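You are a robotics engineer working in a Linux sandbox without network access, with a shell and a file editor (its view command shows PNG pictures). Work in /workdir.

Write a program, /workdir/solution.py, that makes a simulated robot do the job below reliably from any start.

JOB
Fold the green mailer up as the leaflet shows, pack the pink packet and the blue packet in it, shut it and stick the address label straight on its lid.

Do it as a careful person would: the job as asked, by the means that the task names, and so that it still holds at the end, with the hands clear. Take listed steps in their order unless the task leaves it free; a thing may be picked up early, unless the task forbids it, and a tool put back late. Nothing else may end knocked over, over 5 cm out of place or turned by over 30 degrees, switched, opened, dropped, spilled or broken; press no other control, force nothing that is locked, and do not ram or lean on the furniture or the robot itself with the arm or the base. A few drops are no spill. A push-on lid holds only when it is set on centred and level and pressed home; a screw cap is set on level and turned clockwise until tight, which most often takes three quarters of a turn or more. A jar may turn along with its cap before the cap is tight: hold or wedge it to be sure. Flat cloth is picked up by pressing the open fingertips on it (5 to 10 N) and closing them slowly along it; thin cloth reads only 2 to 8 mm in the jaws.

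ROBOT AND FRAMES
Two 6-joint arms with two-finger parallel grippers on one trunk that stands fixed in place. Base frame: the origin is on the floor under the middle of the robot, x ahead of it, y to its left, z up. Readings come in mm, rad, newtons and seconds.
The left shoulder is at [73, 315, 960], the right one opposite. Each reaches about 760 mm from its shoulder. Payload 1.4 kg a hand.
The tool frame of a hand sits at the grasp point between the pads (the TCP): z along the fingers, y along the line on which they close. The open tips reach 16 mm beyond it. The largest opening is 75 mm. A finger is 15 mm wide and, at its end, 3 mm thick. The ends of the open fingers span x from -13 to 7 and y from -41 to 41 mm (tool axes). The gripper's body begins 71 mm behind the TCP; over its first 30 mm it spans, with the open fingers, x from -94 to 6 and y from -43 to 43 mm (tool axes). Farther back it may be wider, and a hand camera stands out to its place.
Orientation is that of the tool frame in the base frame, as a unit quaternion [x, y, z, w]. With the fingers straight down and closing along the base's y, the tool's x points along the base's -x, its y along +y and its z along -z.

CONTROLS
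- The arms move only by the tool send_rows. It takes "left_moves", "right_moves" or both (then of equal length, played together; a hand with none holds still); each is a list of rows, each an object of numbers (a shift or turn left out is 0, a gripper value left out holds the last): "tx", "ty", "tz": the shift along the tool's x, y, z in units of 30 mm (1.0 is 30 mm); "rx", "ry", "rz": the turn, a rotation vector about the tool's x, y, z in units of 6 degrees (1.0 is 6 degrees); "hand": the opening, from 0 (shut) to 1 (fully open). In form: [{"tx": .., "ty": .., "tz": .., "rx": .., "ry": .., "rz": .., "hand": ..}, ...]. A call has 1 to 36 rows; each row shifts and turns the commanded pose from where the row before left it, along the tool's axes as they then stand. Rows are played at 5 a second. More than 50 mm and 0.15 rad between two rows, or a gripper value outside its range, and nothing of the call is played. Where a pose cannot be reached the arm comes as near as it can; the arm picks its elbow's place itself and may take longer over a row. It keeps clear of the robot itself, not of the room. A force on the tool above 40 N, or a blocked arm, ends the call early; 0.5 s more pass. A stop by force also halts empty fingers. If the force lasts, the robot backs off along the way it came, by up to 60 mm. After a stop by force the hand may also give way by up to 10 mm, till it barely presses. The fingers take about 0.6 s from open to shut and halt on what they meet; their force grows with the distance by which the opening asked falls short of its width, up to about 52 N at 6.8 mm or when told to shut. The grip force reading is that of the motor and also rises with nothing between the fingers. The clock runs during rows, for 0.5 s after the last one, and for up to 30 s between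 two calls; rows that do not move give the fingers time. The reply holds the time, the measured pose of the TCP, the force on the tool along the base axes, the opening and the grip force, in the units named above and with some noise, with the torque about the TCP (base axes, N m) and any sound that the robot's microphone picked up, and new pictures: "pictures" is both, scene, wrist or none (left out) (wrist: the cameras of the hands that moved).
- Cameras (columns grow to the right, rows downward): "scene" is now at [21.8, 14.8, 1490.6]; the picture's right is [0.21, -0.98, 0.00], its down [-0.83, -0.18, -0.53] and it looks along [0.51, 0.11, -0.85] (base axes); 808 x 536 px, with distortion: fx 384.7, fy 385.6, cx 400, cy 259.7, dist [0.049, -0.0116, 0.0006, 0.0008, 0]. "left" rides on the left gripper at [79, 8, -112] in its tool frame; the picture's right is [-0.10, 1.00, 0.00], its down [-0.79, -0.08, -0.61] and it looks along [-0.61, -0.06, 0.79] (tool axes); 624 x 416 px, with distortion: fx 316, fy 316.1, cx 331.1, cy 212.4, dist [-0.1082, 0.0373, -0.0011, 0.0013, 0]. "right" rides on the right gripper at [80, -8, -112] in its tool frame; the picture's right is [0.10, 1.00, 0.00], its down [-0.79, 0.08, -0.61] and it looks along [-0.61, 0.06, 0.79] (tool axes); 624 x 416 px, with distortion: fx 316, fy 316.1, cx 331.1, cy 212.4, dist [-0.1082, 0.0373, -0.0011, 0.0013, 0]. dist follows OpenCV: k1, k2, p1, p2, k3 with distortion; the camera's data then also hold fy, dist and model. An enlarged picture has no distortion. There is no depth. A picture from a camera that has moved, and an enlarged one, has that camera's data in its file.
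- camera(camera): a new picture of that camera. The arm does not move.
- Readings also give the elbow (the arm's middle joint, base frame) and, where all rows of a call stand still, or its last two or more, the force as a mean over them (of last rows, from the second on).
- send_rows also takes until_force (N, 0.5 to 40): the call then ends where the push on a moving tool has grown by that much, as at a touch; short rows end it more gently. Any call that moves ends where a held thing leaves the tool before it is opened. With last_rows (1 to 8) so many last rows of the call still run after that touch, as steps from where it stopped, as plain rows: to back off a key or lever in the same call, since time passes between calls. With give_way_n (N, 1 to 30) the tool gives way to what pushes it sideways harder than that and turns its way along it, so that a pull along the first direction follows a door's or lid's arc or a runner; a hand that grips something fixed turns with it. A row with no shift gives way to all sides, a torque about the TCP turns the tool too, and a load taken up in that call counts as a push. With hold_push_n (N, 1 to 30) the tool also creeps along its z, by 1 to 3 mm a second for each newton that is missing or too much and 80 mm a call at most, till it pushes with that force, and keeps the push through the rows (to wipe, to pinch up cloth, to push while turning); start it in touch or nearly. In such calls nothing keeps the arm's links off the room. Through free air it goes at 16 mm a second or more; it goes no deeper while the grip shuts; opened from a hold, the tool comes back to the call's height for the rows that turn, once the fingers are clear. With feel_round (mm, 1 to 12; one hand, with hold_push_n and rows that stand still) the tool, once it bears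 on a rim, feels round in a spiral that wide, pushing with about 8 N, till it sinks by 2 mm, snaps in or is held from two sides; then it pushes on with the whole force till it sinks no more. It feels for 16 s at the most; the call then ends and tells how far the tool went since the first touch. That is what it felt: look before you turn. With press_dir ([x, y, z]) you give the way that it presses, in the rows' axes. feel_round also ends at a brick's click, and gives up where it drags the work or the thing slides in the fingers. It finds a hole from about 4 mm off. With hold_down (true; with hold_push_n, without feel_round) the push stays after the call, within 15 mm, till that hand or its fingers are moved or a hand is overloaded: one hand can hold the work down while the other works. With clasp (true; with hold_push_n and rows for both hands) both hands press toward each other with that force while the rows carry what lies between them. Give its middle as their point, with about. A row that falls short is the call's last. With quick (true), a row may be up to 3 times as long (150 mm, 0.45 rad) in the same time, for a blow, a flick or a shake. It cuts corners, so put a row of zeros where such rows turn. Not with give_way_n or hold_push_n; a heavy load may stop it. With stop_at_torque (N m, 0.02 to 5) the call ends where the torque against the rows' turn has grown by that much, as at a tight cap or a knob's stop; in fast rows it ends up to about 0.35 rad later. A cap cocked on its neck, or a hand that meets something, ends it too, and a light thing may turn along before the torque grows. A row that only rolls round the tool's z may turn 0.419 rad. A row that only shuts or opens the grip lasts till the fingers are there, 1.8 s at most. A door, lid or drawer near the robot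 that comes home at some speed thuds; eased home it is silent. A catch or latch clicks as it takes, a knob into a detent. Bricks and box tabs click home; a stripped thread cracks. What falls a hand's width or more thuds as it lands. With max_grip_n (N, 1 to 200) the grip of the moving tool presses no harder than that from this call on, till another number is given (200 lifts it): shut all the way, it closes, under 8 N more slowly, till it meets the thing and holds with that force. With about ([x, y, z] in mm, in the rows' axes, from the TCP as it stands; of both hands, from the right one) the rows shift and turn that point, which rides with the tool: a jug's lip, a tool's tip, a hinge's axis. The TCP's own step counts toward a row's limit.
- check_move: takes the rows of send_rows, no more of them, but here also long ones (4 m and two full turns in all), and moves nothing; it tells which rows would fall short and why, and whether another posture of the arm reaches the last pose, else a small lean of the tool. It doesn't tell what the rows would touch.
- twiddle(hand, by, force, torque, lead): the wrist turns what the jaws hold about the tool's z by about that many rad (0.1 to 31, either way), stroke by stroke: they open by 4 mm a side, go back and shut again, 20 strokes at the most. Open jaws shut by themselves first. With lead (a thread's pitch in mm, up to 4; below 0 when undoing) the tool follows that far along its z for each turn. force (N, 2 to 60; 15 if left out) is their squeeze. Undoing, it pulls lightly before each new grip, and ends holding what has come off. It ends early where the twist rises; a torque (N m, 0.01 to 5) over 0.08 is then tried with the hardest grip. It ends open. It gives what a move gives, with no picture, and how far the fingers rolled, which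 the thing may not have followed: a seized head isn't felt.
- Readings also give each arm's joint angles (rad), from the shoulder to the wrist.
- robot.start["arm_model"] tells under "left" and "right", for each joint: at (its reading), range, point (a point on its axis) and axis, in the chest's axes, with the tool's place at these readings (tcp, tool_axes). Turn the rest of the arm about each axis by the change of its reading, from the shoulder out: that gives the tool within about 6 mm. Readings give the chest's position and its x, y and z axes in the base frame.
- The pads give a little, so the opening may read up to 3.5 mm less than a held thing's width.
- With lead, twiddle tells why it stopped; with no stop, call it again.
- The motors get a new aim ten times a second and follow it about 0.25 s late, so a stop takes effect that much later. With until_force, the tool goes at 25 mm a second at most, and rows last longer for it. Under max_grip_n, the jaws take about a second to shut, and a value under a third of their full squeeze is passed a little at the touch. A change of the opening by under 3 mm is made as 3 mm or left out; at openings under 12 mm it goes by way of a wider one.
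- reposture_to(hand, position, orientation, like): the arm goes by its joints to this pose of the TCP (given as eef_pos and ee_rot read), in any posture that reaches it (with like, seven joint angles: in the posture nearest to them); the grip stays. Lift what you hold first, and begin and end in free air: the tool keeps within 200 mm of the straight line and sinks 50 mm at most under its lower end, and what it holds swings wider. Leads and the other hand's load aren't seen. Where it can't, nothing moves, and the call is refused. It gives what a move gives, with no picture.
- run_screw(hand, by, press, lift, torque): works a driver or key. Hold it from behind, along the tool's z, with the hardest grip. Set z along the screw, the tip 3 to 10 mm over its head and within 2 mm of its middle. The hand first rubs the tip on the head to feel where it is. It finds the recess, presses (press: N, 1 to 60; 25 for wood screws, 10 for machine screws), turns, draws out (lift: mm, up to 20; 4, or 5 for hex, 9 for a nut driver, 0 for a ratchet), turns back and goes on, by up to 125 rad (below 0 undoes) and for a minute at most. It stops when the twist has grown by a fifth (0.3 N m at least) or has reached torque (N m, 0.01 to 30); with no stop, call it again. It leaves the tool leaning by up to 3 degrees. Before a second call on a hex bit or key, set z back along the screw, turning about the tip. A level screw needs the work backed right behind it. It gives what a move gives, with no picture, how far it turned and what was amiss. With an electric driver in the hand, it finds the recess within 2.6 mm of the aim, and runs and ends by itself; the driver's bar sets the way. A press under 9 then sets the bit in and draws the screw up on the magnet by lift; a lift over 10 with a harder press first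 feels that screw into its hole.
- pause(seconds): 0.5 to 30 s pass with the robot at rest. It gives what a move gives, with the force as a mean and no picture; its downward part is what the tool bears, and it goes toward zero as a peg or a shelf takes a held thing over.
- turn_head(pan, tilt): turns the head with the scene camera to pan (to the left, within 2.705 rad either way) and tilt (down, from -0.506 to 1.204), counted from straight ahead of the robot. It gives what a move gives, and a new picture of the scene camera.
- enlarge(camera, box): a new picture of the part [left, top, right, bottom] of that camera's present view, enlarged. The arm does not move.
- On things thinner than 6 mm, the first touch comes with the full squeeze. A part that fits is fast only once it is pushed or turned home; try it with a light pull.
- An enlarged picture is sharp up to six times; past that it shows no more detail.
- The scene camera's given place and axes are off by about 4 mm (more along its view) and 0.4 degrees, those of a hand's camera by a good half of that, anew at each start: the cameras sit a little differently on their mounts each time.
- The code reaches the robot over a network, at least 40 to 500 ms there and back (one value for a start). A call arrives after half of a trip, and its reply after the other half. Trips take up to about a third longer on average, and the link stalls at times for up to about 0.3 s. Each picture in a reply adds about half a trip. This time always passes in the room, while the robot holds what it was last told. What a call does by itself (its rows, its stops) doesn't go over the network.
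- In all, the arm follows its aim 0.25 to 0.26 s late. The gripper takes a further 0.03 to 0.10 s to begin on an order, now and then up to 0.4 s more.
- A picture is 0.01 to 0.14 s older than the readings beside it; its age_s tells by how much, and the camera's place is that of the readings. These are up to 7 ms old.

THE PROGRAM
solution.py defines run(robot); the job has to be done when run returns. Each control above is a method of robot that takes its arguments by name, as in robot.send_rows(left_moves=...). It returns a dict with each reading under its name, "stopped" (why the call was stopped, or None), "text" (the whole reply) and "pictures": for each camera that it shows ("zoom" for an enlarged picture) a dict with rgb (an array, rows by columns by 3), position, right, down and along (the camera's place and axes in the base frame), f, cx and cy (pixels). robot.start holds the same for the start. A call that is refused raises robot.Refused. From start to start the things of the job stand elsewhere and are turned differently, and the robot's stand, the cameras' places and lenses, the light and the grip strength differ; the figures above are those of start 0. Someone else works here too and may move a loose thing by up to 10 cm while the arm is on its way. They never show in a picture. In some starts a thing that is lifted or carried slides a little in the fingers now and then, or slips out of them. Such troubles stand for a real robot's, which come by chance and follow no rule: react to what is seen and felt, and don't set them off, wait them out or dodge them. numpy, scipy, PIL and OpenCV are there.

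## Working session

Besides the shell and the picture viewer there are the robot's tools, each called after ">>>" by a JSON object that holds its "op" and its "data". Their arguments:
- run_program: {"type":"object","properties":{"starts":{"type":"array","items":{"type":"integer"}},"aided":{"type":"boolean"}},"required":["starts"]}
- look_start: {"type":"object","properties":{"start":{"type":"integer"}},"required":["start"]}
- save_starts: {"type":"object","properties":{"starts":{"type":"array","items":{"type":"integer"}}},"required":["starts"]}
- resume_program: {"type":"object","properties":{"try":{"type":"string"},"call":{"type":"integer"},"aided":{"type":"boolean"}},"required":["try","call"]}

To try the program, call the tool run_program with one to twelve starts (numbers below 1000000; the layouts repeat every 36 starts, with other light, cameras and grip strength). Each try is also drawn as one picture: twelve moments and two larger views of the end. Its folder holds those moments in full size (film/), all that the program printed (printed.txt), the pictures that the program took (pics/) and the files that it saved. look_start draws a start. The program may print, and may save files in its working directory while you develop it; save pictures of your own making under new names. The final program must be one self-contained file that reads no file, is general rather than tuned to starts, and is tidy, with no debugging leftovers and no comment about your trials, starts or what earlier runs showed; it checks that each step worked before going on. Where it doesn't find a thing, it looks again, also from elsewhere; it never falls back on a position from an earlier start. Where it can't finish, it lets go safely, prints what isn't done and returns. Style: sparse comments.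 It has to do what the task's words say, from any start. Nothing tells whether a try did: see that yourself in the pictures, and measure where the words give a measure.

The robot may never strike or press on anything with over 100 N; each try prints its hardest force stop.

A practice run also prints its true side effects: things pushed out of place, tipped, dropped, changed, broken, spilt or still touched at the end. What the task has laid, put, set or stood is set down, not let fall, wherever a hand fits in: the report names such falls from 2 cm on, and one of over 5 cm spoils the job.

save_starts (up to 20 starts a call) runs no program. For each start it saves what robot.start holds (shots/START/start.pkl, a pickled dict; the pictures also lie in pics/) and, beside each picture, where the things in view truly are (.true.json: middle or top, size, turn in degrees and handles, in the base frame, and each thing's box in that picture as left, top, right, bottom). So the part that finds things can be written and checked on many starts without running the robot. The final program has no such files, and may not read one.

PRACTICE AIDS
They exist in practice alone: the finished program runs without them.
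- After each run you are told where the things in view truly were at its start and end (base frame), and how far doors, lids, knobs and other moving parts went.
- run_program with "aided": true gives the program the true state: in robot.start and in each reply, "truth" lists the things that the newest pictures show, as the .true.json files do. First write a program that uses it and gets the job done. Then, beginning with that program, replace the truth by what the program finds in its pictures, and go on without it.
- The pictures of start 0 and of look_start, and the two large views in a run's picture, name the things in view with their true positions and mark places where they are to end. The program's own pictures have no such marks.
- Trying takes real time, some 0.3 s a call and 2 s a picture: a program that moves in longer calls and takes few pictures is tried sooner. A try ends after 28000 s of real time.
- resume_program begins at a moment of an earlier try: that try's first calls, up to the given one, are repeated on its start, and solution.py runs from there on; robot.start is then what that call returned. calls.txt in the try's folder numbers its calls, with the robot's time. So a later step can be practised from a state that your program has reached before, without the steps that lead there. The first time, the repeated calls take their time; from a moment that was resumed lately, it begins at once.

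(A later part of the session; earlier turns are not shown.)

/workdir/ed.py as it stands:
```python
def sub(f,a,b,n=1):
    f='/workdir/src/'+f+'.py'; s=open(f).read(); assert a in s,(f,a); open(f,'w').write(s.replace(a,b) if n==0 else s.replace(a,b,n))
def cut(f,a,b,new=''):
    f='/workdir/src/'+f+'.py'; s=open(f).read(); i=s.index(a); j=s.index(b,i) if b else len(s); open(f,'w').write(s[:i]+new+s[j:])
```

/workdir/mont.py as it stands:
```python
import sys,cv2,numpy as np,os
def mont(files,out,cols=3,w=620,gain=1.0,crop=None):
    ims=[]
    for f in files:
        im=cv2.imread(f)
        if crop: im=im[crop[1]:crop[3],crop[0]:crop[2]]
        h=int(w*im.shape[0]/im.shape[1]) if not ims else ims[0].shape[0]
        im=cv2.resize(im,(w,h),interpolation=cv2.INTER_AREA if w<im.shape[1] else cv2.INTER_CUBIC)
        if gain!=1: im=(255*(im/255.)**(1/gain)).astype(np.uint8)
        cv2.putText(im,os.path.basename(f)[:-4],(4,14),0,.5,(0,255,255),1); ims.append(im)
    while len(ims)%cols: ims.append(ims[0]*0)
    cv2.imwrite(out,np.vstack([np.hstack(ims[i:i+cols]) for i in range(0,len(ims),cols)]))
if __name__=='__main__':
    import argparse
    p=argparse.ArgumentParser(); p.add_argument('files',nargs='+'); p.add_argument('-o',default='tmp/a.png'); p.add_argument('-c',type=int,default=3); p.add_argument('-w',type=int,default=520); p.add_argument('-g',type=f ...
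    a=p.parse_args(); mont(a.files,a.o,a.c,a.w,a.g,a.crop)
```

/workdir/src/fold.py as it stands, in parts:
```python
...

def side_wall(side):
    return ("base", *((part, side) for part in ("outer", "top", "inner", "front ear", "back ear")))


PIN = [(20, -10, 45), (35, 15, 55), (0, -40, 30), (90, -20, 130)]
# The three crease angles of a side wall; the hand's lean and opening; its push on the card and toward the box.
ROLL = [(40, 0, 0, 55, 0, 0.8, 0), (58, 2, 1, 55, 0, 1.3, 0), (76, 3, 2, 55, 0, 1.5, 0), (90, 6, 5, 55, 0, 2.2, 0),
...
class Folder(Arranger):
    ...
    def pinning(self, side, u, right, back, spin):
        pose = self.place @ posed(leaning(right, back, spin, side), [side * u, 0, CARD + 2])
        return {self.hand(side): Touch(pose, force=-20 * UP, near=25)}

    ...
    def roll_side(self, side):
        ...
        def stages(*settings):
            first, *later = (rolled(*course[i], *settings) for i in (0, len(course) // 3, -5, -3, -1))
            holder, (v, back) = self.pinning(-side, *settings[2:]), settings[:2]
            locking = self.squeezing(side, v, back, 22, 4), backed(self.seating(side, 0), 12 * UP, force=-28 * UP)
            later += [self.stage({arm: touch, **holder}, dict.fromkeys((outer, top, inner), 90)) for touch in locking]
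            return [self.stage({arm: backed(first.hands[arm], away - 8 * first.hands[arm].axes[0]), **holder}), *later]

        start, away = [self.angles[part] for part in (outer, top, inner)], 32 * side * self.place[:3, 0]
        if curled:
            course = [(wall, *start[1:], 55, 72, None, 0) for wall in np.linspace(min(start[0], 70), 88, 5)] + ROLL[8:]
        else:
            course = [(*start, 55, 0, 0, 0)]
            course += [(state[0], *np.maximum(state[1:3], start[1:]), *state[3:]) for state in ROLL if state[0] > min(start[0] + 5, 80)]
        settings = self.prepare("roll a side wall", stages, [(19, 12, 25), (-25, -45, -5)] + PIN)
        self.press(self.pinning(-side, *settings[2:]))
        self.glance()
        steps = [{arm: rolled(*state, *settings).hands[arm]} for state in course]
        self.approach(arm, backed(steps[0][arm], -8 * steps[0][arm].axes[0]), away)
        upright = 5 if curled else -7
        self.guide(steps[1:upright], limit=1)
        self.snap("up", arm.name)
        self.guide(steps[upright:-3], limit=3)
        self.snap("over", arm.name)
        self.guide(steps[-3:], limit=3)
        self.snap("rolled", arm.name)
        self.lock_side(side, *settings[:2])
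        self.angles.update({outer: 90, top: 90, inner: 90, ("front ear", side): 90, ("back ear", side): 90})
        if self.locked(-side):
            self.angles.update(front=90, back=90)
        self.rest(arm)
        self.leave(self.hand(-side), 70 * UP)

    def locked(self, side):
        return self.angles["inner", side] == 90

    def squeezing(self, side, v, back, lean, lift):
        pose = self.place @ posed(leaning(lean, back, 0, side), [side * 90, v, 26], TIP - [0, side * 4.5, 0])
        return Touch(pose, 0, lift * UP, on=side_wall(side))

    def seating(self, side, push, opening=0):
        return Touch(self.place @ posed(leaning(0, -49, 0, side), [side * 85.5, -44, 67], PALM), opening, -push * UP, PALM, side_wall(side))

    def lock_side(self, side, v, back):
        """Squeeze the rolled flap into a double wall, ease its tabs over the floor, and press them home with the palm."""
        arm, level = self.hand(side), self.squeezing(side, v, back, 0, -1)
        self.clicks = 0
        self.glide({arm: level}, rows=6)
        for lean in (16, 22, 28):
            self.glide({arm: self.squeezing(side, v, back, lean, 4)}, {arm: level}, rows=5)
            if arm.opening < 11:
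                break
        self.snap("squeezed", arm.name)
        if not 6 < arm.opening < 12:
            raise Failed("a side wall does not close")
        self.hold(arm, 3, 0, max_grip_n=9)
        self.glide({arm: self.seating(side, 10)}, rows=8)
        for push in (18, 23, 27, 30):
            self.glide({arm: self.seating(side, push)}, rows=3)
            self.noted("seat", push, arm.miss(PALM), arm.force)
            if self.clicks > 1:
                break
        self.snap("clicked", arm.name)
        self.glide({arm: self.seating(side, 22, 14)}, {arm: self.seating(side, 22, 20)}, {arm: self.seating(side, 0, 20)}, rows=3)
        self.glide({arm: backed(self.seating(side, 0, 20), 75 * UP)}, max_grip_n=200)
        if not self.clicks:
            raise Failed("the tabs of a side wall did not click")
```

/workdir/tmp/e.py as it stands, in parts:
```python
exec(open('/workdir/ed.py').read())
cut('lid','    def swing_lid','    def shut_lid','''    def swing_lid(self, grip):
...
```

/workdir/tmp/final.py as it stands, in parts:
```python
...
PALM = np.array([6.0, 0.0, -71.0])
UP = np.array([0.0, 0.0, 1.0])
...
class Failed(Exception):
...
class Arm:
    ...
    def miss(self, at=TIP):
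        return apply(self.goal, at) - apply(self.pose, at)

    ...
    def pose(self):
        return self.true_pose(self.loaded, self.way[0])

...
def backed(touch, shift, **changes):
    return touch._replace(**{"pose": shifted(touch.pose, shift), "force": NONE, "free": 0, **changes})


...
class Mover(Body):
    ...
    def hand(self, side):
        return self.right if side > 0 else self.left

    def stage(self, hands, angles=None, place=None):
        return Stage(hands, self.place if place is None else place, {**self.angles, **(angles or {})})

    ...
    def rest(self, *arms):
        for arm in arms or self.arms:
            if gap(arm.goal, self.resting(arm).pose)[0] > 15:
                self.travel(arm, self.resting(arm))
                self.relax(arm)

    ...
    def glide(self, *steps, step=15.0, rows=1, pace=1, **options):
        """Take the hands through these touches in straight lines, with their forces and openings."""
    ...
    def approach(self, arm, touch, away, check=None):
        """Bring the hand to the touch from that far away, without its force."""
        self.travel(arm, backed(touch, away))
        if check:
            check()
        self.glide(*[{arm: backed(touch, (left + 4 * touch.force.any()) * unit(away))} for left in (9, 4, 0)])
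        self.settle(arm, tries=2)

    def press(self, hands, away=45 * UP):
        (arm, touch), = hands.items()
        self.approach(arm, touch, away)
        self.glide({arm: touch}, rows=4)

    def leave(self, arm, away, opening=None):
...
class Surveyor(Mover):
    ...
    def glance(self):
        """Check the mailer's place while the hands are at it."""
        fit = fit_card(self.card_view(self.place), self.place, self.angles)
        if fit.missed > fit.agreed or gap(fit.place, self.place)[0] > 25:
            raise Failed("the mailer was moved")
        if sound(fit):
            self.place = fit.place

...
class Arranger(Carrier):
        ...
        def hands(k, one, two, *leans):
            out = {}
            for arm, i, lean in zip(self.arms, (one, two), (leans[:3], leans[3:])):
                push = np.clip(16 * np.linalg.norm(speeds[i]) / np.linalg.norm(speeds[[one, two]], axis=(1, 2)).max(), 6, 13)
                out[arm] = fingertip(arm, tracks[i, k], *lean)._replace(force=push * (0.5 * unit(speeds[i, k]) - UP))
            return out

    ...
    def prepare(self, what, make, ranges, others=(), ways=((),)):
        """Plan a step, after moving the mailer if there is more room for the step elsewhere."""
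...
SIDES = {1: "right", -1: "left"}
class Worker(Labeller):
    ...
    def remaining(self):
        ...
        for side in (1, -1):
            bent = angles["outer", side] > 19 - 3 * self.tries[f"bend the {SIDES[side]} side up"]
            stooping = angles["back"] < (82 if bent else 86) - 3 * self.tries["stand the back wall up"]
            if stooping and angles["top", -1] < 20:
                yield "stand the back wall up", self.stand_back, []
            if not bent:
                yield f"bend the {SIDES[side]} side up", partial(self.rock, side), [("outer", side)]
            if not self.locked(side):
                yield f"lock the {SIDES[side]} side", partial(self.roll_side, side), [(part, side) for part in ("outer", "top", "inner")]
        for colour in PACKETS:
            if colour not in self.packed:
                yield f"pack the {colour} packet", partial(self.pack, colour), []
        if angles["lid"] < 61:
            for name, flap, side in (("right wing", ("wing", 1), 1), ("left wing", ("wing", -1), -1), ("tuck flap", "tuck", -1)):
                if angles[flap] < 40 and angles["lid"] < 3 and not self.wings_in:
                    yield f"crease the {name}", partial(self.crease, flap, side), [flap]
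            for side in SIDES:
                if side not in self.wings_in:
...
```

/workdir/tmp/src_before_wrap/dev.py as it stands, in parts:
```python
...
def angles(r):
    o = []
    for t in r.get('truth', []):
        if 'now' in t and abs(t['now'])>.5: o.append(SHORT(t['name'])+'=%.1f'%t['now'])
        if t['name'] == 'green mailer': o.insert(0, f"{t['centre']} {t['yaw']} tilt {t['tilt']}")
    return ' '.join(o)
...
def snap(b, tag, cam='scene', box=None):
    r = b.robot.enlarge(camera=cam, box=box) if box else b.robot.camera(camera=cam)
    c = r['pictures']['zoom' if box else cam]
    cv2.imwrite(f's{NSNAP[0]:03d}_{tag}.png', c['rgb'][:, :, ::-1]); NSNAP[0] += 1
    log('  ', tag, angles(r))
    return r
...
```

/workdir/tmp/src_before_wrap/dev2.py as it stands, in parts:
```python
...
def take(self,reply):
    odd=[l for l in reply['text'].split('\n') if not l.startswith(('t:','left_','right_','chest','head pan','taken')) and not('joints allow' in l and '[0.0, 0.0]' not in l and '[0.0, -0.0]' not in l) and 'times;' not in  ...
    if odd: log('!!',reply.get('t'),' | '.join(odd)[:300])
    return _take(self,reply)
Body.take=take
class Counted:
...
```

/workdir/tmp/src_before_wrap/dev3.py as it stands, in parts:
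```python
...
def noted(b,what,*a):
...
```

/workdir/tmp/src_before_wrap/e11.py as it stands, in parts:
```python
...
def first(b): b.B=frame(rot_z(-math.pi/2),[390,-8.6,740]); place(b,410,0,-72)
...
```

```bash
cd /workdir && for r in 100_start138 100_start141 091_start45; do echo $r; grep -n "^==\|Rt=\|Lt=\|seat\|heard" runs/$r/log.txt | awk '/lock the right/{f=1} f' | cut -c1-150 | head -42; done
```

```text
100_start138
231:== 11 lock the right side | call 454 t 1077.7 real 1829 cpu 83
257:!! 1166.1 heard: click, click
258:  seat 18 [-3. -1. -5.] [-1. -2. 17.]
260:== 12 bend the left side up | call 507 t 1185.8 real 2003 cpu 89
262:  glance s080 136 27 [410, 97, 740] -99 true [411, 93, 741] -99 Lbe=83 Lfe=83(87) Ri=94(90) Rt=85(90) lid=-32
264:== 13 lock the left side | call 520 t 1216.8 real 2058 cpu 90
266:  glance s082 262 21 [410, 96, 740] -99 true [411, 91, 741] -100 Lbe=82 Lfe=84(87) Lo=30 Ri=94(90) Rt=85(90) lid=-31
291:!! 1286.0 heard: click, click
292:  seat 18 [-0.  1. -2.] [-4. -0. 22.]
294:== 14 pack the pink packet | call 567 t 1308.4 real 2232 cpu 94
304:== 15 pack the blue packet | call 593 t 1348.3 real 2301 cpu 95
314:== 16 crease the right wing | call 619 t 1388.1 real 2363 cpu 97
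316:  glance s098 267 24 [410, 95, 740] -100 true [411, 91, 741] -100 Ri=94(90) Rt=85(90)
317:  glance s099 204 8 [364, 0, 740] -105 true [366, -2, 742] -105 Ri=94(90) Rt=85(90)
318:  look s100 326 6 [365, 3, 740] -105 true [367, -2, 741] -105 Rt=85(90) Rw=56.0
319:== 17 crease the left wing | call 645 t 1444.1 real 2536 cpu 98
321:  glance s101 207 3 [366, 3, 740] -105 true [367, -2, 741] -105 Ri=94(90) Rt=85(90)
322:  glance s102 201 9 [364, -12, 740] -78 true [366, -17, 741] -77 Ri=94(90) Rt=85(90)
323:  look s103 324 4 [365, -14, 740] -78 true [366, -17, 741] -78 Lw=55.8 Rt=85(90) Rw=56.0
324:== 18 crease the tuck flap | call 668 t 1497.8 real 2682 cpu 100
326:  glance s104 228 21 [365, -12, 740] -78 true [366, -17, 741] -78 Ri=94(90) Rt=85(90)
327:  glance s105 242 20 [364, -34, 740] -67 true [366, -38, 741] -66 Ri=94(90) Rt=85(90)
328:  look s106 303 8 [365, -35, 740] -66 true [367, -38, 741] -66 Lw=55.8 Rt=85(90)
329:== 19 fold the right wing in | call 692 t 1551.5 real 2837 cpu 102
331:  glance s107 155 23 [365, -35, 740] -67 true [367, -38, 741] -66 Ri=94(90) Rt=85(90)
332:  glance s108 185 10 [373, 171, 740] -95 true [374, 166, 741] -94 Ri=94(90) Rt=85(90)
334:== 20 fold the left wing in | call 713 t 1606.1 real 2959 cpu 103
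336:  glance s110 153 13 [373, 173, 740] -94 true [374, 168, 741] -94 Ri=94(90) Rt=85(90)
337:  glance s111 179 5 [385, -193, 740] -89 true [386, -196, 742] -89 Ri=94(90) Rt=85(90)
339:  look s112 310 5 [384, -138, 740] -87 true [385, -141, 741] -87 Ri=94(90) Rt=85(90) Rw=93.8 lid=13 tuck=56
340:== 21 tuck the lid in | call 735 t 1669.8 real 3089 cpu 105
342:  glance s113 275 5 [384, -138, 740] -87 true [385, -141, 741] -87 Lw=98.1 Ri=94(90) Rt=85(90) Rw=93.8 lid=13
343:  glance s114 226 6 [377, -139, 740] -84 true [379, -142, 741] -85 Lw=98.0 Ri=94(90) Rt=85(90) Rw=93.8 lid=14
358:  look s115 285 6 [367, -144, 740] -85 true [368, -147, 741] -85 Ri=94(90) Rt=85(90) Rw=93.8(90)
359:== 22 take the label | call 770 t 1741.2 real 3183 cpu 106
363:== 23 stick the label on | call 780 t 1771.0 real 3219 cpu 110
366:  glance s118 282 9 [366, -144, 740] -85 true [368, -147, 741] -85 Ri=94(90) Rt=85(90) Rw=93.8(90)
367:  look s119 285 6 [366, -145, 740] -85 true [368, -148, 741] -85 Ri=94(90) Rt=85(90) Rw=93.8(90)
368:== 24 rub the label down | call 798 t 1817.4 real 3313 cpu 111
372:  look s121 285 5 [368, -149, 740] -85 true [369, -151, 741] -85 Ri=94(90) Rt=85(90) Rw=93.8(90)
374:* s122 done [369, -151, 741] -85 Ri=94 Rt=85 Rw=93.8 open [0.0, 0.0]
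100_start141
217:== 12 lock the right side | call 437 t 899.9 real 1577 cpu 74
240:!! 975.5 heard: click, click
241:  seat 18 [ 3.  1. -5.] [-2. -0. 21.]
243:== 13 bend the left side up | call 484 t 994.4 real 1744 cpu 85
247:== 14 lock the left side | call 497 t 1020.8 real 1791 cpu 86
280:!! 1105.6 heard: click, click
281:  seat 18 [-6. -0. -7.] [-1.  2. 19.]
283:== 15 pack the pink packet | call 561 t 1123.0 real 1968 cpu 93
293:== 16 pack the blue packet | call 583 t 1156.8 real 2015 cpu 94
303:== 17 crease the right wing | call 609 t 1193.9 real 2069 cpu 95
305:  glance s094 234 14 [413, -67, 740] -77 true [407, -63, 741] -77 Lt=86
306:  glance s095 205 7 [364, -5, 740] -103 true [359, 0, 742] -103 Lt=86
307:  look s096 305 24 [365, -2, 740] -103 true [359, 0, 741] -103 Lt=86 Rw=55.8
308:== 18 crease the left wing | call 633 t 1242.0 real 2186 cpu 96
310:  glance s097 213 2 [365, -1, 740] -103 true [359, 0, 741] -103 Lt=86
311:  glance s098 199 9 [363, -5, 740] -75 true [357, -4, 742] -75 Lt=86
312:  look s099 324 3 [363, -7, 740] -75 true [357, -4, 741] -75 Lt=86 Lw=55.8 Rw=55.8
313:== 19 crease the tuck flap | call 659 t 1291.8 real 2307 cpu 98
315:  glance s100 207 18 [363, -5, 740] -75 true [357, -4, 741] -75 Lt=86
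316:  glance s101 187 15 [368, 94, 740] -58 true [363, 95, 742] -58 Lt=86
317:  look s102 306 3 [368, 94, 740] -57 true [362, 97, 741] -57 Lt=86 Lw=55.7 lid=-35 tuck=58
318:== 20 fold the right wing in | call 685 t 1344.0 real 2440 cpu 101
320:  glance s103 196 12 [369, 93, 740] -57 true [362, 97, 741] -57 Lt=86
321:  glance s104 176 11 [370, 169, 740] -93 true [364, 172, 742] -93 Lt=86
322:  look s105 330 6 [368, 170, 740] -93 true [363, 172, 741] -93 Lt=86 Lw=55.6 lid=-34 tuck=58
323:== 21 fold the left wing in | call 711 t 1397.5 real 2591 cpu 103
325:  glance s106 107 56 [368, 171, 740] -92 true [363, 172, 741] -93 Lt=86 Rw=94.0
326:  glance s107 232 9 [431, -76, 740] -78 true [425, -73, 742] -79 tilt 1 Lt=86(90)
328:  look s108 310 12 [401, 13, 740] -72 true [395, 15, 741] -72 Lt=86(90) Lw=98.4 Rw=93.8 tuck=58
329:== 22 tuck the lid in | call 734 t 1454.9 real 2738 cpu 106
331:  glance s109 278 12 [401, 13, 740] -72 true [395, 15, 741] -72 Lt=86(90) Lw=98.4 Rw=93.8 lid=14
332:  glance s110 265 11 [401, 13, 740] -72 true [395, 15, 741] -72 Lt=86(90) Lw=98.4 Rw=93.8 lid=14
347:  look s111 281 4 [393, 8, 740] -71 true [387, 12, 741] -72 Lt=86(90) Lw=98.3(90)
348:== 23 take the label | call 769 t 1513.1 real 2859 cpu 107
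352:== 24 stick the label on | call 781 t 1539.2 real 2903 cpu 108
355:  glance s114 216 12 [392, 10, 740] -72 true [387, 12, 741] -72 Lt=86(90) Rw=93.8(90)
356:  look s115 282 5 [395, 9, 740] -72 true [389, 13, 741] -72 Lt=86(90) Lw=98.3(90)
357:== 25 rub the label down | call 804 t 1579.8 real 3004 cpu 109
361:  look s117 282 4 [395, 9, 740] -72 true [389, 13, 741] -72 Lt=86(90) Lw=98.3(90)
363:* s118 done [389, 13, 741] -72 Lt=86 Lw=98.3 open [0.0, 0.0]
091_start45
217:== 11 lock the right side | call 398 t 857.6 real 1699 cpu 115
230:* s081 up [392, 130, 741] -99 Lbe=82 Lfe=84 Rbe=80 Rfe=83 Ro=12 Rt=-2 open [0.0, 70.0]
239:* s082 over [392, 130, 741] -99 Lbe=82 Lfe=84 Rbe=80 Rfe=83 Ro=12 Rt=-2 open [0.0, 67.1]
248:* s083 rolled [392, 130, 741] -99 Lbe=82 Lfe=84 Rbe=80 Rfe=83 Ro=12 Rt=-2 open [0.0, 38.5]
249:* s084 squeezed [393, 128, 741] -101 Lbe=82 Lfe=84 Rfe=83 Ro=12 Rt=-2 open [0.0, 2.2]
251:* s085 failed [393, 128, 741] -101 Lbe=82 Lfe=84 Rfe=83 Ro=12 Rt=-2 open [0.0, 2.2]
253:== 12 bend the right side up | call 456 t 958.7 real 1852 cpu 132
255:  glance s087 177 5 [397, 132, 740] -101 true [393, 128, 741] -101 Lbe=82 Lfe=84(88) Rbe=80 Rfe=83 Ro=12 Rt=-2 lid=-33
258:== 13 lock the right side | call 469 t 991.5 real 1896 cpu 132
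266:* s091 up [393, 130, 741] -101 Lbe=82 Lfe=84 Ri=9 Rt=10 back=82 front=87 open [0.0, 69.7]
288:* s093 rolled [393, 130, 741] -101 Lbe=82 Lfe=84 Ri=53 Rt=94 back=85 front=87 open [0.0, 37.8]
289:* s094 squeezed [395, 128, 741] -102 Lbe=82 Lfe=84 Ri=110 Rt=70 back=85 front=86 open [0.0, 8.6]
290:!! 1044.9 heard: click, click
291:  seat 18 [-8.  2. -9.] [-1.  0. 17.]
292:* s095 clicked [395, 128, 741] -102 Lbe=82 Lfe=84 Ri=100 Rt=80 open [0.0, 9.5]
294:== 14 bend the left side up | call 516 t 1062.3 real 2012 cpu 137
296:  glance s097 164 13 [398, 131, 740] -103 true [395, 128, 741] -102 Lbe=82 Lfe=84(88) Ri=93 Rt=86(90) lid=-33
297:* s098 rocked [403, 163, 813] -103 tilt 54 Lbe=86 Lfe=86 Lo=54 Ri=93 Rt=86 open [2.2, 0.0]
299:== 15 lock the left side | call 529 t 1089.2 real 2052 cpu 138
302:  glance s100 183 2 [399, 132, 740] -103 true [395, 128, 741] -103 Lbe=82 Lfe=83 Lo=25 Ri=93 Rt=86(90) lid=-33
303:  look s101 332 3 [393, -93, 740] -107 true [390, -94, 741] -107 Ri=93 Rt=86(90)
305:  glance s102 293 9 [393, -92, 740] -107 true [390, -94, 741] -107 Lbe=82 Lfe=83(88) Lo=24 Ri=93 Rt=86(90) lid=-33
316:* s103 up [390, -94, 741] -107 Li=8 Lt=10 Ri=93 Rt=86 open [70.2, 0.0]
325:* s104 over [390, -94, 741] -107 Li=11 Lt=77 Ri=93 Rt=86 open [67.3, 0.0]
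333:* s105 rolled [390, -94, 741] -107 Li=46 Lt=98 Ri=93 Rt=86 open [37.8, 0.0]
334:* s106 squeezed [391, -94, 741] -107 Li=102 Lt=78 Ri=93 Rt=86 open [8.8, 0.0]
335:!! 1169.0 heard: click, click
336:  seat 18 [ 0.  2. -4.] [-4.  1. 19.]
337:* s107 clicked [391, -94, 741] -107 Li=98 Lt=82 Ri=93 Rt=86 open [9.2, 0.0]
338:  look s108 269 22 [394, -91, 740] -107 true [391, -93, 741] -107 Ri=93 Rt=86(90)
339:== 16 pack the pink packet | call 594 t 1187.2 real 2221 cpu 144
340:  look s109 268 23 [394, -90, 740] -107 true [391, -93, 741] -107 Ri=93 Rt=86(90)
345:* s113 set [391, -93, 741] -107 Ri=93 Rt=86 open [49.3, 0.0]
348:  look s115 257 23 [394, -91, 740] -107 true [391, -93, 741] -107 Ri=93 Rt=86(90)
349:  look s116 268 23 [394, -90, 740] -107 true [391, -93, 741] -107 Ri=93 Rt=86(90)
350:== 17 pack the blue packet | call 620 t 1223.8 real 2265 cpu 146
351:  look s117 268 23 [394, -91, 740] -107 true [391, -93, 741] -107 Ri=93 Rt=86(90)
356:* s121 set [391, -94, 741] -107 Ri=93 Rt=86 open [49.3, 0.0]
359:  look s123 259 23 [394, -91, 740] -107 true [391, -94, 741] -107 Ri=93 Rt=86(90)
360:  look s124 269 22 [394, -91, 740] -107 true [391, -94, 741] -107 Ri=93 Rt=86(90)
361:== 18 crease the right wing | call 648 t 1261.8 real 2312 cpu 147
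363:  glance s125 178 10 [393, -94, 740] -107 true [391, -94, 741] -107 Ri=93 Rt=86(90)
```

```bash
cd /workdir && cat ed.py && cat src/arrange.py && cat src/plan.py
```

```text
def sub(f,a,b,n=1):
    f='/workdir/src/'+f+'.py'; s=open(f).read(); assert a in s,(f,a); open(f,'w').write(s.replace(a,b) if n==0 else s.replace(a,b,n))
def cut(f,a,b,new=''):
    f='/workdir/src/'+f+'.py'; s=open(f).read(); i=s.index(a); j=s.index(b,i) if b else len(s); open(f,'w').write(s[:i]+new+s[j:])
HOLDS = np.array([(u, v, CARD + 1) for u, v in symmetric([(112, -88), (155, 0), (112, 88), (102, 188)]) + [(0, -95), (0, 262)]])
LID_HOLDS = np.array([(-64, 10, 66), (64, 10, 66)])
MIDDLE = np.array([0.0, 55.0, 0.0])
FRONT = [(-88, -59, 0), (88, -59, 0)]
DETOUR = [(0, -70, 30), (0, -90, 90), (0, -30, 30)]
SPOT = [(0, -1, 70), (0, -190, 190), (0, -45, 45)]


def gripping(u, v, direction, camera=1):
    """Fingers flat on both faces of the unfolded blank, their tips at (u, v)."""
    return aimed([u, v, CARD / 2], [cos(direction), sin(direction), 0], [camera * sin(direction), -camera * cos(direction), 0])


def lying(x, y, yaw):
    return posed(turn(UP, yaw), [x, y, TABLE], MIDDLE)


def bearings(place):
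    return np.r_[apply(place, MIDDLE)[:2], heading(place)]


def between(one, two, share):
    change = bearings(two) - bearings(one)
    return lying(*bearings(one) + share * np.r_[change[:2], (change[2] + 180) % 360 - 180])


def farthest_move(one, two):
    return np.linalg.norm(apply(one, HOLDS) - apply(two, HOLDS), axis=1).max()


class Arranger(Carrier):
    """Brings the mailer to where there is room to work on it."""

    def spot(self, beyond, y, yaw):
        """A place that far beyond the nearest one at which the mailer faces the robot and lies well on the table."""
        place = frame(turn(UP, yaw - 90), [365, y, TABLE])
        return shifted(place, [beyond + max(0, 18 - self.on_table(apply(place, FRONT)).min()), 0, 0])

    def course(self, goal, leeway, begun):
        """The turn and the places by which the flat blank gets past the fixed things to about the goal. A begun turn is kept up."""
        self.furnish(*PACKETS)
        room, points, found = self.room, thinned(self.card(np.eye(4)), 12), []
        self.furnish()
        start, end = bearings(self.place), bearings(goal)
        for swing in np.array([0, -360]) + (end[2] - start[2]) % 360:
            legs = math.ceil(max(abs(swing) / 38, np.linalg.norm(end[:2] - start[:2]) / 130, 1))
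            line = np.linspace(start, [*end[:2], start[2] + swing], legs + 1)

            def misfit(x):
                stops = line + np.r_[NONE, x].reshape(-1, 3)
                along = [lying(*p + share * (q - p)) for p, q in zip(stops, stops[1:]) for share in (0.12, 0.3, 0.48, 0.66, 0.84, 1)]
                lack = [np.r_[20 - room.distances(apply(place, points))[len(TRUNK.solids):], 95 - self.on_table(apply(place, MIDDLE))]
                        for place in along]
                lack.append(18 - self.on_table(apply(along[-1], FRONT)))
                uneven = np.diff(np.linalg.norm(np.diff(stops, axis=0) * [1, 1, 3.4], axis=1))
                aside = x * np.r_[[0.04, 0.04, 1] * (legs - 1), np.array([1.5, 0.7, 3]) / leeway]
                return np.r_[np.maximum(np.concatenate(lack), 0), 0.12 * uneven, aside]

            if abs(swing - begun) < (120 if begun else 250):
                for nearer in (0, 25, 50):
                    fit = least_squares(misfit, np.tile([-nearer, 0.0, 0.0], legs), x_scale=30, max_nfev=25, ftol=0.01)
                    found.append((fit.cost + 20 * legs, swing, [lying(*stop) for stop in line[1:] + fit.x.reshape(-1, 3)]))
        self.noted("course", found)
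        return min(found, key=lambda f: f[0])[1:]

    def clear_way(self, places):
        """Set aside the packets that lie where the blank will pass or where the hands will work."""
        swept = [self.card(between(p, q, share)) for p, q in zip([self.place, *places], places) for share in (0, 0.25, 0.5, 0.75, 1)]
        work = apply(places[-1], Chart((-225, -60), (226, 240), 15, 0).points.reshape(-1, 3))
        taken = thinned(np.concatenate([*swept, work]), 10)
        for colour in sorted(self.loose.keys() & PACKETS, key=lambda name: -self.loose[name][1, 3]):
            self.furnish(colour)
            room = self.room
            self.furnish()

            def free(pose):
                return (np.abs(apply(inverse(pose), taken)[:, :2]) - [41, 25]).max(1).min()

            def fitness(pose):
                edge = apply(pose, Shape(PACKET).points)
                near = min(room.distances(edge).min() - 10, self.on_table(edge).min(), pose[0, 3] - 285, 28)
                return min(free(pose), 60) + 3 * near - 0.05 * gap(pose, self.loose[colour])[0]

            if free(self.loose[colour]) < 12:
                grid = Chart((-570, -200), (-280, -60), 18, 9).points.reshape(-1, 3)
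                aside = max((self.table @ frame(None, point) for point in grid), key=fitness)
                if free(aside) > free(self.loose[colour]) + 15:
                    self.carry(colour, lambda yaw: [aside @ frame(turn(UP, yaw), height * UP) for height in (26, -2)],
                               [(0, -20, 20)], self.plan)

    def drag(self, goal):
        """Slide the mailer under two fingertips; the one that goes the farther presses the harder."""
        places = [between(self.place, goal, share) for share in np.linspace(0, 1, 11)]
        holds, spacing = (LID_HOLDS, 100) if self.angles["lid"] == 90 else (HOLDS, 230)
        tracks = np.array([apply(place, holds) for place in places]).transpose(1, 0, 2)
        speeds = np.gradient(tracks, axis=1) + 1e-3

        def hands(k, one, two, *leans):
            out = {}
            for arm, i, lean in zip(self.arms, (one, two), (leans[:3], leans[3:])):
                push = np.clip(16 * np.linalg.norm(speeds[i]) / np.linalg.norm(speeds[[one, two]], axis=(1, 2)).max(), 6, 13)
                out[arm] = fingertip(arm, tracks[i, k], *lean)._replace(force=push * (0.5 * unit(speeds[i, k]) - UP))
            return out

        def still(touches, height, pressing=0):
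            return {arm: backed(t, height * UP, force=t.force * UP * pressing) for arm, t in touches.items()}

        def stages(*settings):
            return [self.stage(hands(k, *settings), place=places[k]) for k in (0, 5, 10)] + [
                self.stage(still(hands(k, *settings), 0, 1), place=places[k]) for k in (0, 10)]

        def awkwardness(pair):
            reach = [np.linalg.norm((tracks[i] - arm.shoulder)[:, :2], axis=1) for i, arm in zip(pair, self.arms)]
            return np.abs(np.subtract(reach, 350)).max(1).sum() + 2 * max(0, 290 - tracks[pair, :, 0].min())

        usable = [i for i, track in enumerate(tracks) if self.on_table(track).min() > 15 and (holds[i, 1] >= 0 or self.angles["front"] < 4)]
        pairs = sorted(((i, j) for i in usable for j in usable if np.linalg.norm(holds[i] - holds[j]) > spacing), key=awkwardness)
        settings = self.plan("slide the blank", stages, FINGERTIP * 2, ways=pairs[:3])
        steps = [hands(k, *settings) for k in range(len(places))]
        for arm, touch in still(steps[0], 30).items():
            self.travel(arm, touch)
        self.glance()
        self.glide(still(steps[0], 0), still(steps[0], 0, 0.5), still(steps[0], 0, 1), *steps,
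                   still(steps[-1], 0, 1), still(steps[-1], 0, 0.5), still(steps[-1], 0), still(steps[-1], 50))
        self.place = between(self.place, goal, 0.85)
        self.rest()
        self.look()

    def loosened(self):
        """The place close by at which the mailer lies the most clear of what it may have caught on."""
        places = [shifted(self.place, [30 * cos(way), 30 * sin(way), 0]) for way in range(0, 360, 20)]
        return max(places, key=lambda place: min(*self.room.distances(self.card(place))[len(TRUNK.solids):],
                                                 self.on_table(apply(place, MIDDLE)) - 60))

    def arrange(self, goal, leeway=3):
        swing = 0
        for _ in range(12):
            swing, places = self.course(goal, leeway, swing)
            self.clear_way(places)
            distance, angle = gap(self.place, places[-1])
            if distance < 5 + 2.5 * leeway and angle < 0.09:
                return
            before, wanted = self.place, farthest_move(self.place, places[0])
            try:
                self.drag(places[0])
            except NoRoom:
                self.drag(between(self.place, places[0], 0.45))
            if farthest_move(before, self.place) < 4 + 0.18 * wanted:
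                if wanted < 45:
                    return
                self.drag(self.loosened())
        raise Failed("the blank does not slide into place")

    def lay_out(self):
        """Turn the blank to face the robot and touch it with each hand, which tells how far the fingertips stand from their camera."""
        self.furnish(*PACKETS)
        _, spot = self.best(lambda *s: [self.stage({}, place=self.spot(*s))], [(12, -1, 70), SPOT[1], (5, -45, 45)], [(0, -140, 0)])
        self.arrange(self.spot(*spot))
        for arm in self.arms:
            self.press({arm: fingertip(arm, apply(self.place, [-60 * arm.side, 0, CARD]))._replace(force=-6 * UP)})
            self.glance()
            self.contacts.append((arm, arm.loaded))
            self.leave(arm, 40 * UP)
            self.rest(arm)
        self.adjust()

    def front_grip(self, place, angles, u, slant, side=1):
        grip = gripping(side * u, -82, 90 + side * slant, side)
        pose = place @ panel_pose("front", {**self.angles, **angles}) @ grip
        return Touch(pose, at=apply(inverse(grip), [side * u, -59, CARD / 2]), on=("front", ("front ear", side)))

    def grasp(self, arm, touch, away, opening=40, check=None):
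        self.approach(arm, backed(touch, NONE, opening=opening), away, check)
        self.hold(arm, 1, 0, max_grip_n=200)
        if arm.opening >= 5.0:
            self.hold(arm, 1, opening / WIDEST)
            self.glide({arm: backed(touch, 5 * unit(away), opening=opening)}, rows=2)
            self.hold(arm, 1, 0)
        if not 1.0 < arm.opening < 5.0:
            raise Failed(f"the {arm.name} hand did not get hold of the card")

    def slid(self, goal, side, u, slant, *detour):
        places = [lying(*bearings(between(self.place, goal, share)) + sin(180 * share) * np.array(detour or 0))
                  for share in np.linspace(0, 1, 5)]
        return [self.stage({self.hand(side): self.front_grip(place, {}, u, slant, side)}, place=place) for place in places]

    def slide(self, goal, side, *grip):
        arm, (first, *later) = self.hand(side), self.slid(goal, side, *grip)
        self.grasp(arm, first.hands[arm], 60 * UP, 30, self.glance)
        self.glide(*[stage.hands for stage in later])
        self.settle(arm)
        self.place = goal

    def bring(self, goal):
        """Move the mailer: under the fingertips while it is flat or shut, else by its front wall."""
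        if self.angles["front"] < 60 or self.angles["lid"] == 90:
            return self.arrange(goal, 1)
        side, *grip = self.plan("move the box", partial(self.slid, goal), [(0, -40, 40), (0, -25, 40), *DETOUR], ways=[(1,), (-1,)])
        self.slide(goal, side, *grip)
        self.leave(self.hand(side), 65 * UP, 24)
        self.rest()
        self.look()

    def prepare(self, what, make, ranges, others=(), ways=((),)):
        """Plan a step, after moving the mailer if there is more room for the step elsewhere."""
        def elsewhere(*settings):
            self.place = self.spot(*settings[-3:])
            stages, self.place = [self.stage({}), *make(*settings[:-3])], here
            return stages

        here, (least, settings) = self.place, self.best(make, ranges, others, ways)
        if least < 1:
            guesses = [(*guess, 0, y, 0) for y in (110, -110) for guess in ([liked for liked, _, _ in ranges], *others)]
            nearby = *settings[-len(ranges):], 0, here[1, 3], heading(here) + 90
            better, moved = self.best(elsewhere, ranges + SPOT, [nearby, *guesses], ways)
            self.noted("elsewhere", what, least, better, moved[-3:])
            if better > max(least + 3, -4):
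                self.bring(self.spot(*moved[-3:]))
                least, settings = self.best(make, ranges, [moved[-3 - len(ranges):-3]], ways)
        return self.approved(what, make, least, settings)
# A hand's part in a step: it exerts force at its point `at` and may touch the panels `on` or the card within `near` of it.
# It is kept on course along the first `free` of its axes and follows the card along the others.
Touch = namedtuple("Touch", "pose opening force at on axes free near", defaults=(0.0, NONE, TIP, (), np.eye(3), 0, 0))
Stage = namedtuple("Stage", "hands place angles")
RANDOM = np.random.default_rng(0)


def turn(axis, degrees):
    return rot_exp(math.radians(degrees) * unit(axis))


def tipped(point, axis, degrees):
    return nudge(np.r_[NONE, math.radians(degrees) * unit(axis)], np.array(point, float))


def leaning(right, back, spin, side=1):
    """Fingers down in the mailer's axes, the wrist leaning right and back, the camera spun from the front to the right."""
    down = np.array([[0.0, -1, 0], [-1, 0, 0], [0, 0, -1]])
    return rot_y(math.radians(side * right)) @ rot_x(-math.radians(back)) @ rot_z(math.radians(side * spin)) @ down


def posed(R, point, at=TIP):
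    return frame(R, np.asarray(point, float) - R @ at)


def backed(touch, shift, **changes):
    return touch._replace(**{"pose": shifted(touch.pose, shift), "force": NONE, "free": 0, **changes})


def carried(touch, move):
    return touch._replace(pose=move @ touch.pose, force=move[:3, :3] @ touch.force, axes=touch.axes @ move[:3, :3].T)


def limbs(arm, q):
    """The hand's pose and points along the arm."""
    T, joints = arm.links(q + arm.offset)
    _, elbow, wrist, knuckle = apply(arm.base, joints)
    return arm.base @ T, np.array([knuckle, wrist, 0.75 * wrist + 0.25 * elbow, (wrist + elbow) / 2, elbow])


def apart(one, two):
    spare = [np.linalg.norm(one[2][:, None] - two[2], axis=2).min() - 145]
    for (shape, T, _), (other, U, limb) in ((one, two), (two, one)):
        spare += [shape.distances(apply(inverse(T) @ U, other.points)).min() - 15, shape.distances(apply(inverse(T), limb)).min() - 70]
    return min(spare)


def margins(stage, room):
    """Spare distances (mm) from joint limits, the table, the room, the card and the other hand."""
    angles = tuple(stage.angles.items())
    card = apply(stage.place, card_points(angles))
    out = {"card room": room.distances(card[::2])[len(TRUNK.solids):].min() + 8, "card table": card[:, 2].min() - TABLE + 20}
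    real, sent = [], []
    for arm, touch in stage.hands.items():
        q, shape, back = arm.solve(touch.pose), hand_shape(4 * round(touch.opening / 4)), inverse(touch.pose)
        reached, limb = limbs(arm, q)
        points = apply(touch.pose, shape.points)
        pressed = q + arm.lean(q, touch.force, touch.at) if touch.force.any() else q
        slack = 100 * min(arm.slack(q), arm.slack(pressed))
        stretch = min(arm.stretch(q), arm.stretch(pressed) + 3) - (gap(reached, touch.pose)[0] if arm.stretch(q) < 0.7 else 0)
        command, joints = arm.links(pressed)
        near = shape.distances(apply(back, card))
        if touch.on or touch.near:
            others = apply(back @ stage.place, card_points(angles, touch.on))
            near[:2] = shape.distances(others[((others - touch.at) ** 2).sum(1) > touch.near ** 2])[:2]
        out[arm.name + " joints"] = min(2 * slack, slack * math.sin(q[4]), 100 * math.sin(q[4]) - 17, stretch - 6)
        out[arm.name + " trunk"] = min(TRUNK.distances(apply(command, shape.points)).min() - 17, TRUNK.distances(joints[2:]).min() - 62)
        out[arm.name + " table"] = points[shape.points[:, 2] < -45, 2].min() - TABLE - 8
        motor = limb[1] + 28 * np.array([math.sin(q[0]), arm.side * math.cos(q[0]), 0])
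        out[arm.name + " room"] = min(room.distances(points).min(), room.distances(np.r_[limb, [motor]]).min() - 55)
        out[arm.name + " fingers"] = 2 * near[:2].min()
        out[arm.name + " card"] = min(near[2:].min(), np.linalg.norm(card[::6, None] - limb, axis=2).min() - 45)
        real.append((shape, touch.pose, limb))
        sent.append(real[-1] if pressed is q else (shape, *limbs(arm, pressed)))
    if len(real) == 2:
        out["hands"] = apart(*real)
        out["commands"] = apart(*sent) + 5 if any(t.force.any() for t in stage.hands.values()) else out["hands"] + 5
    return out


def choose(make, room, ranges, others=(), wanted=15.0, tries=4):
    """The settings, each given as (liked, low, high), that leave the most room in the stages that make(*settings) gives."""
    liked, low, high = np.array(ranges, float).T
    span = high - low

    def spare(x):
        return np.array([m for stage in make(*(low + (x - 1) * span)) for m in margins(stage, room).values()])

    def misfit(x):
        lack = np.maximum(wanted - spare(x), 0)
        return np.r_[lack * np.sqrt(1 + np.minimum(lack, 2 * wanted) / 4), 12 * (x - 1 - (liked - low) / span)]

    starts = [1 + (np.array(guess) - low) / span for guess in (liked, *others)]
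    best = None
    for i in range(len(starts) + tries - 1):
        x = starts[i] if i < len(starts) else min(1 + RANDOM.random((15, len(span))), key=lambda x: (misfit(x) ** 2).sum())
        fit = least_squares(misfit, np.clip(x, 1.001, 1.999), bounds=(1, 2), diff_step=0.004, max_nfev=20, ftol=0.02, xtol=0.003)
        if best is None or fit.cost < best.cost:
            best, least = fit, spare(fit.x).min()
        if least > wanted / 2:
            break
    return low + (best.x - 1) * span, least
```

```bash
cd /workdir && cp -r src tmp/src_v1 && python3 - <<'E'
exec(open('/workdir/ed.py').read())
sub('fold','''# The three crease angles''','''SQUEEZE = [(19, 12, 25), (-25, -45, -5)]
# The three crease angles''')
sub('fold','''            holder, (v, back) = self.pinning(-side, *settings[2:]), settings[:2]
            locking = self.squeezing(side, v, back, 22, 4), backed(self.seating(side, 0), 12 * UP, force=-28 * UP)
            later += [self.stage({arm: touch, **holder}, dict.fromkeys((outer, top, inner), 90)) for touch in locking]
            return [self.stage({arm: backed(first.hands[arm], away - 8 * first.hands[arm].axes[0]), **holder}), *later]
''','''            before = backed(first.hands[arm], away - 8 * first.hands[arm].axes[0])
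            return [self.stage({**first.hands, arm: before}), *later, *self.locking(side, *settings)]
''')
sub('fold','[(19, 12, 25), (-25, -45, -5)] + PIN)','SQUEEZE + PIN)')
cut('fold','''        self.angles.update({outer: 90, top: 90''','''    def locked(self''','''
    def retake_side(self, side):
        """Take a side wall that stands doubled but unlocked from above, and lock it."""
        self.angles.update({("top", side): 78, ("inner", side): 102})
        v, back, *pin = self.prepare("take a side wall", partial(self.locking, side), SQUEEZE + PIN)
        self.press(self.pinning(-side, *pin))
        self.glance()
        astride = self.squeezing(side, v, back, 0, 0)._replace(opening=42)
        self.approach(self.hand(side), astride, -60 * astride.pose[:3, 2])
        self.lock_side(side, v, back)

''')
sub('fold','''    def lock_side(self''','''    def locking(self, side, v, back, *pin):
        touches = self.squeezing(side, v, back, 22, 4), backed(self.seating(side, 0), 12 * UP, force=-28 * UP)
        return [self.stage({self.hand(side): touch, **self.pinning(-side, *pin)}, squared(side)) for touch in touches]

    def lock_side(self''')
sub('fold','''def side_wall(side):
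    return ("base", *((part, side) for part in ("outer", "top", "inner", "front ear", "back ear")))
''','''def squared(side):
    return {(part, side): 90 for part in ("outer", "top", "inner", "front ear", "back ear")}


def side_wall(side):
    return "base", *squared(side)
''')
cut('fold','''        self.glide({arm: self.seating(side, 10)}, rows=8)''',None,'''        try:
            self.glide({arm: self.seating(side, 10)}, rows=8)
            for push in (18, 23, 27, 30):
                self.glide({arm: self.seating(side, push)}, rows=3)
                self.noted("seat", push, arm.miss(PALM), arm.force)
                if self.clicks > 1:
                    break
            self.snap("clicked", arm.name)
            self.glide(*[{arm: self.seating(side, push, opening)} for push, opening in ((22, 14), (22, 20), (0, 20))], rows=3)
        finally:
            if self.clicks:
                self.angles.update(squared(side), **{"front": 90, "back": 90} if self.locked(-side) else {})
        self.glide({arm: backed(self.seating(side, 0, 20), 75 * UP)}, max_grip_n=200)
        if not self.locked(side):
            raise Failed("the tabs of a side wall did not click")
        self.rest(arm)
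        self.leave(self.hand(-side), 70 * UP)
''')
sub('main','''                yield f"lock the {SIDES[side]} side", partial(self.roll_side, side), [(part, side) for part in ("outer", "top", "inner")]
''','''                action = self.retake_side if angles["outer", side] > 78 else self.roll_side
                yield f"lock the {SIDES[side]} side", partial(action, side), [(part, side) for part in ("outer", "top", "inner")]
''')
sub('dev3','''    return _take(self,reply)
''','''    r=_take(self,reply)
    if reply.get('t') and max(np.linalg.norm(a.force) for a in self.arms)>27: log('FF',reply['t'],*['%.0f %s'%(np.linalg.norm(a.force),a.force.round()) for a in self.arms],[f.name for f in traceback.extract_stack() if f.name not in('take','play','glide','<module>','run','work')][-2:])
    return r
''')
E
grep -n "max_grip_n" src/{pack,arrange,fold,lid,label,mover}.py | cut -c1-170; sed -n '/def fit_card/,/^def /p' src/sight.py
```

```text
src/pack.py:74:        self.hold(arm, 1, 0, max_grip_n=6)
src/pack.py:89:        self.glide({arm: clear}, step=10, max_grip_n=200)
src/arrange.py:174:        self.hold(arm, 1, 0, max_grip_n=200)
src/fold.py:62:        self.hold(arm, 3, 0, max_grip_n=14)
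src/fold.py:70:        self.glide(spanning(24, -1, -45, 6, 0, *way), spanning(10, -1, -52, 55, 0, *way), rows=3, max_grip_n=200)
src/fold.py:354:        self.hold(arm, 3, 0, max_grip_n=9)
src/fold.py:367:        self.glide({arm: backed(self.seating(side, 0, 20), 75 * UP)}, max_grip_n=200)
src/label.py:49:            self.glide({right: taken}, rolled, {right: lifted[right]._replace(force=pull * UP)}, lifted, rows=5, max_grip_n=200)
def fit_card(view, place, angles, pivot=None):
    """Fit the place and the angles of the loose creases; with a pivot the card may also leave the table."""
    loose = [name for name, angle in angles.items() if angle % 90]
    hangs = np.array([[hangs_from(name, crease) for crease in loose] for name in PANELS])
    lying = 1e-5 if pivot is None else 1
    prior = np.r_[30, 30, 30 * lying, 0.2 * lying, 0.2 * lying, 0.2, [0.08] * len(loose)] ** -2.0
    middle, angles, total = place[:3, 3] if pivot is None else pivot, dict(angles), np.zeros(len(prior))
    for reach in (30, 24, 18, 13, 9, 7, 7) + (() if pivot is None else (5, 4, 4)):
        points, normals, panels = contour(view.eye, place, angles)
        offsets, pixel = view.edges(points, normals, reach)
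        hinges = [(np.cross(place[:3, :3] @ axis, points - apply(place, point)) * normals).sum(1)
                  for point, axis in (crease_line(name, angles) for name in loose)]
        slopes = np.c_[normals, np.cross(points - middle, normals), np.reshape(hinges, (-1, len(points))).T * hangs[panels]]
        found, step = np.isfinite(offsets), np.zeros(len(prior))
        slopes, wanted = slopes[found] / pixel[found, None], offsets[found] / pixel[found]
        for _ in range(5):
            weighted = slopes.T / (1 + ((wanted - slopes @ step) * 4 / reach) ** 2)
            information = weighted @ slopes + np.diag(prior)
            step = np.linalg.solve(information, weighted @ wanted - prior * total)
        total += step
        place = nudge(step, middle) @ place
        angles.update({name: angles[name] + math.degrees(change) for name, change in zip(loose, step[6:])})
    seen, close = np.isfinite(view.sample(points[None])[0, :, 0]), np.abs(offsets) < 0.62 * reach * pixel
    stray = (view.green & ~view.covered(card_solids(place, angles))).sum() * view.pixel_size(points).mean() ** 2 / 100
    return Fit(place, angles, information, (seen & close).sum(), (seen & ~close).sum(), stray)


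def reshaped(mask, how, cells):
```

```bash
cd /workdir && python3 - <<'E'
exec(open('/workdir/ed.py').read())
sub('fold','''                self.angles.update(squared(side), **{"front": 90, "back": 90} if self.locked(-side) else {})
''','''                self.angles.update(squared(side))
            if self.locked(side) and self.locked(-side):
                self.angles.update(front=90, back=90)
''')
sub('fold','''        self.glide({arm: level}, rows=6)
''','''        self.glide({arm: level}, rows=6, max_grip_n=200)
''')
E
cd runs/101_start362/pics; python3 /workdir/mont.py 511_zoom.png 549_zoom.png 555_zoom.png 576_zoom.png 617_zoom.png 661_zoom.png -c 3 -w 620
```

```text
(no output)
```

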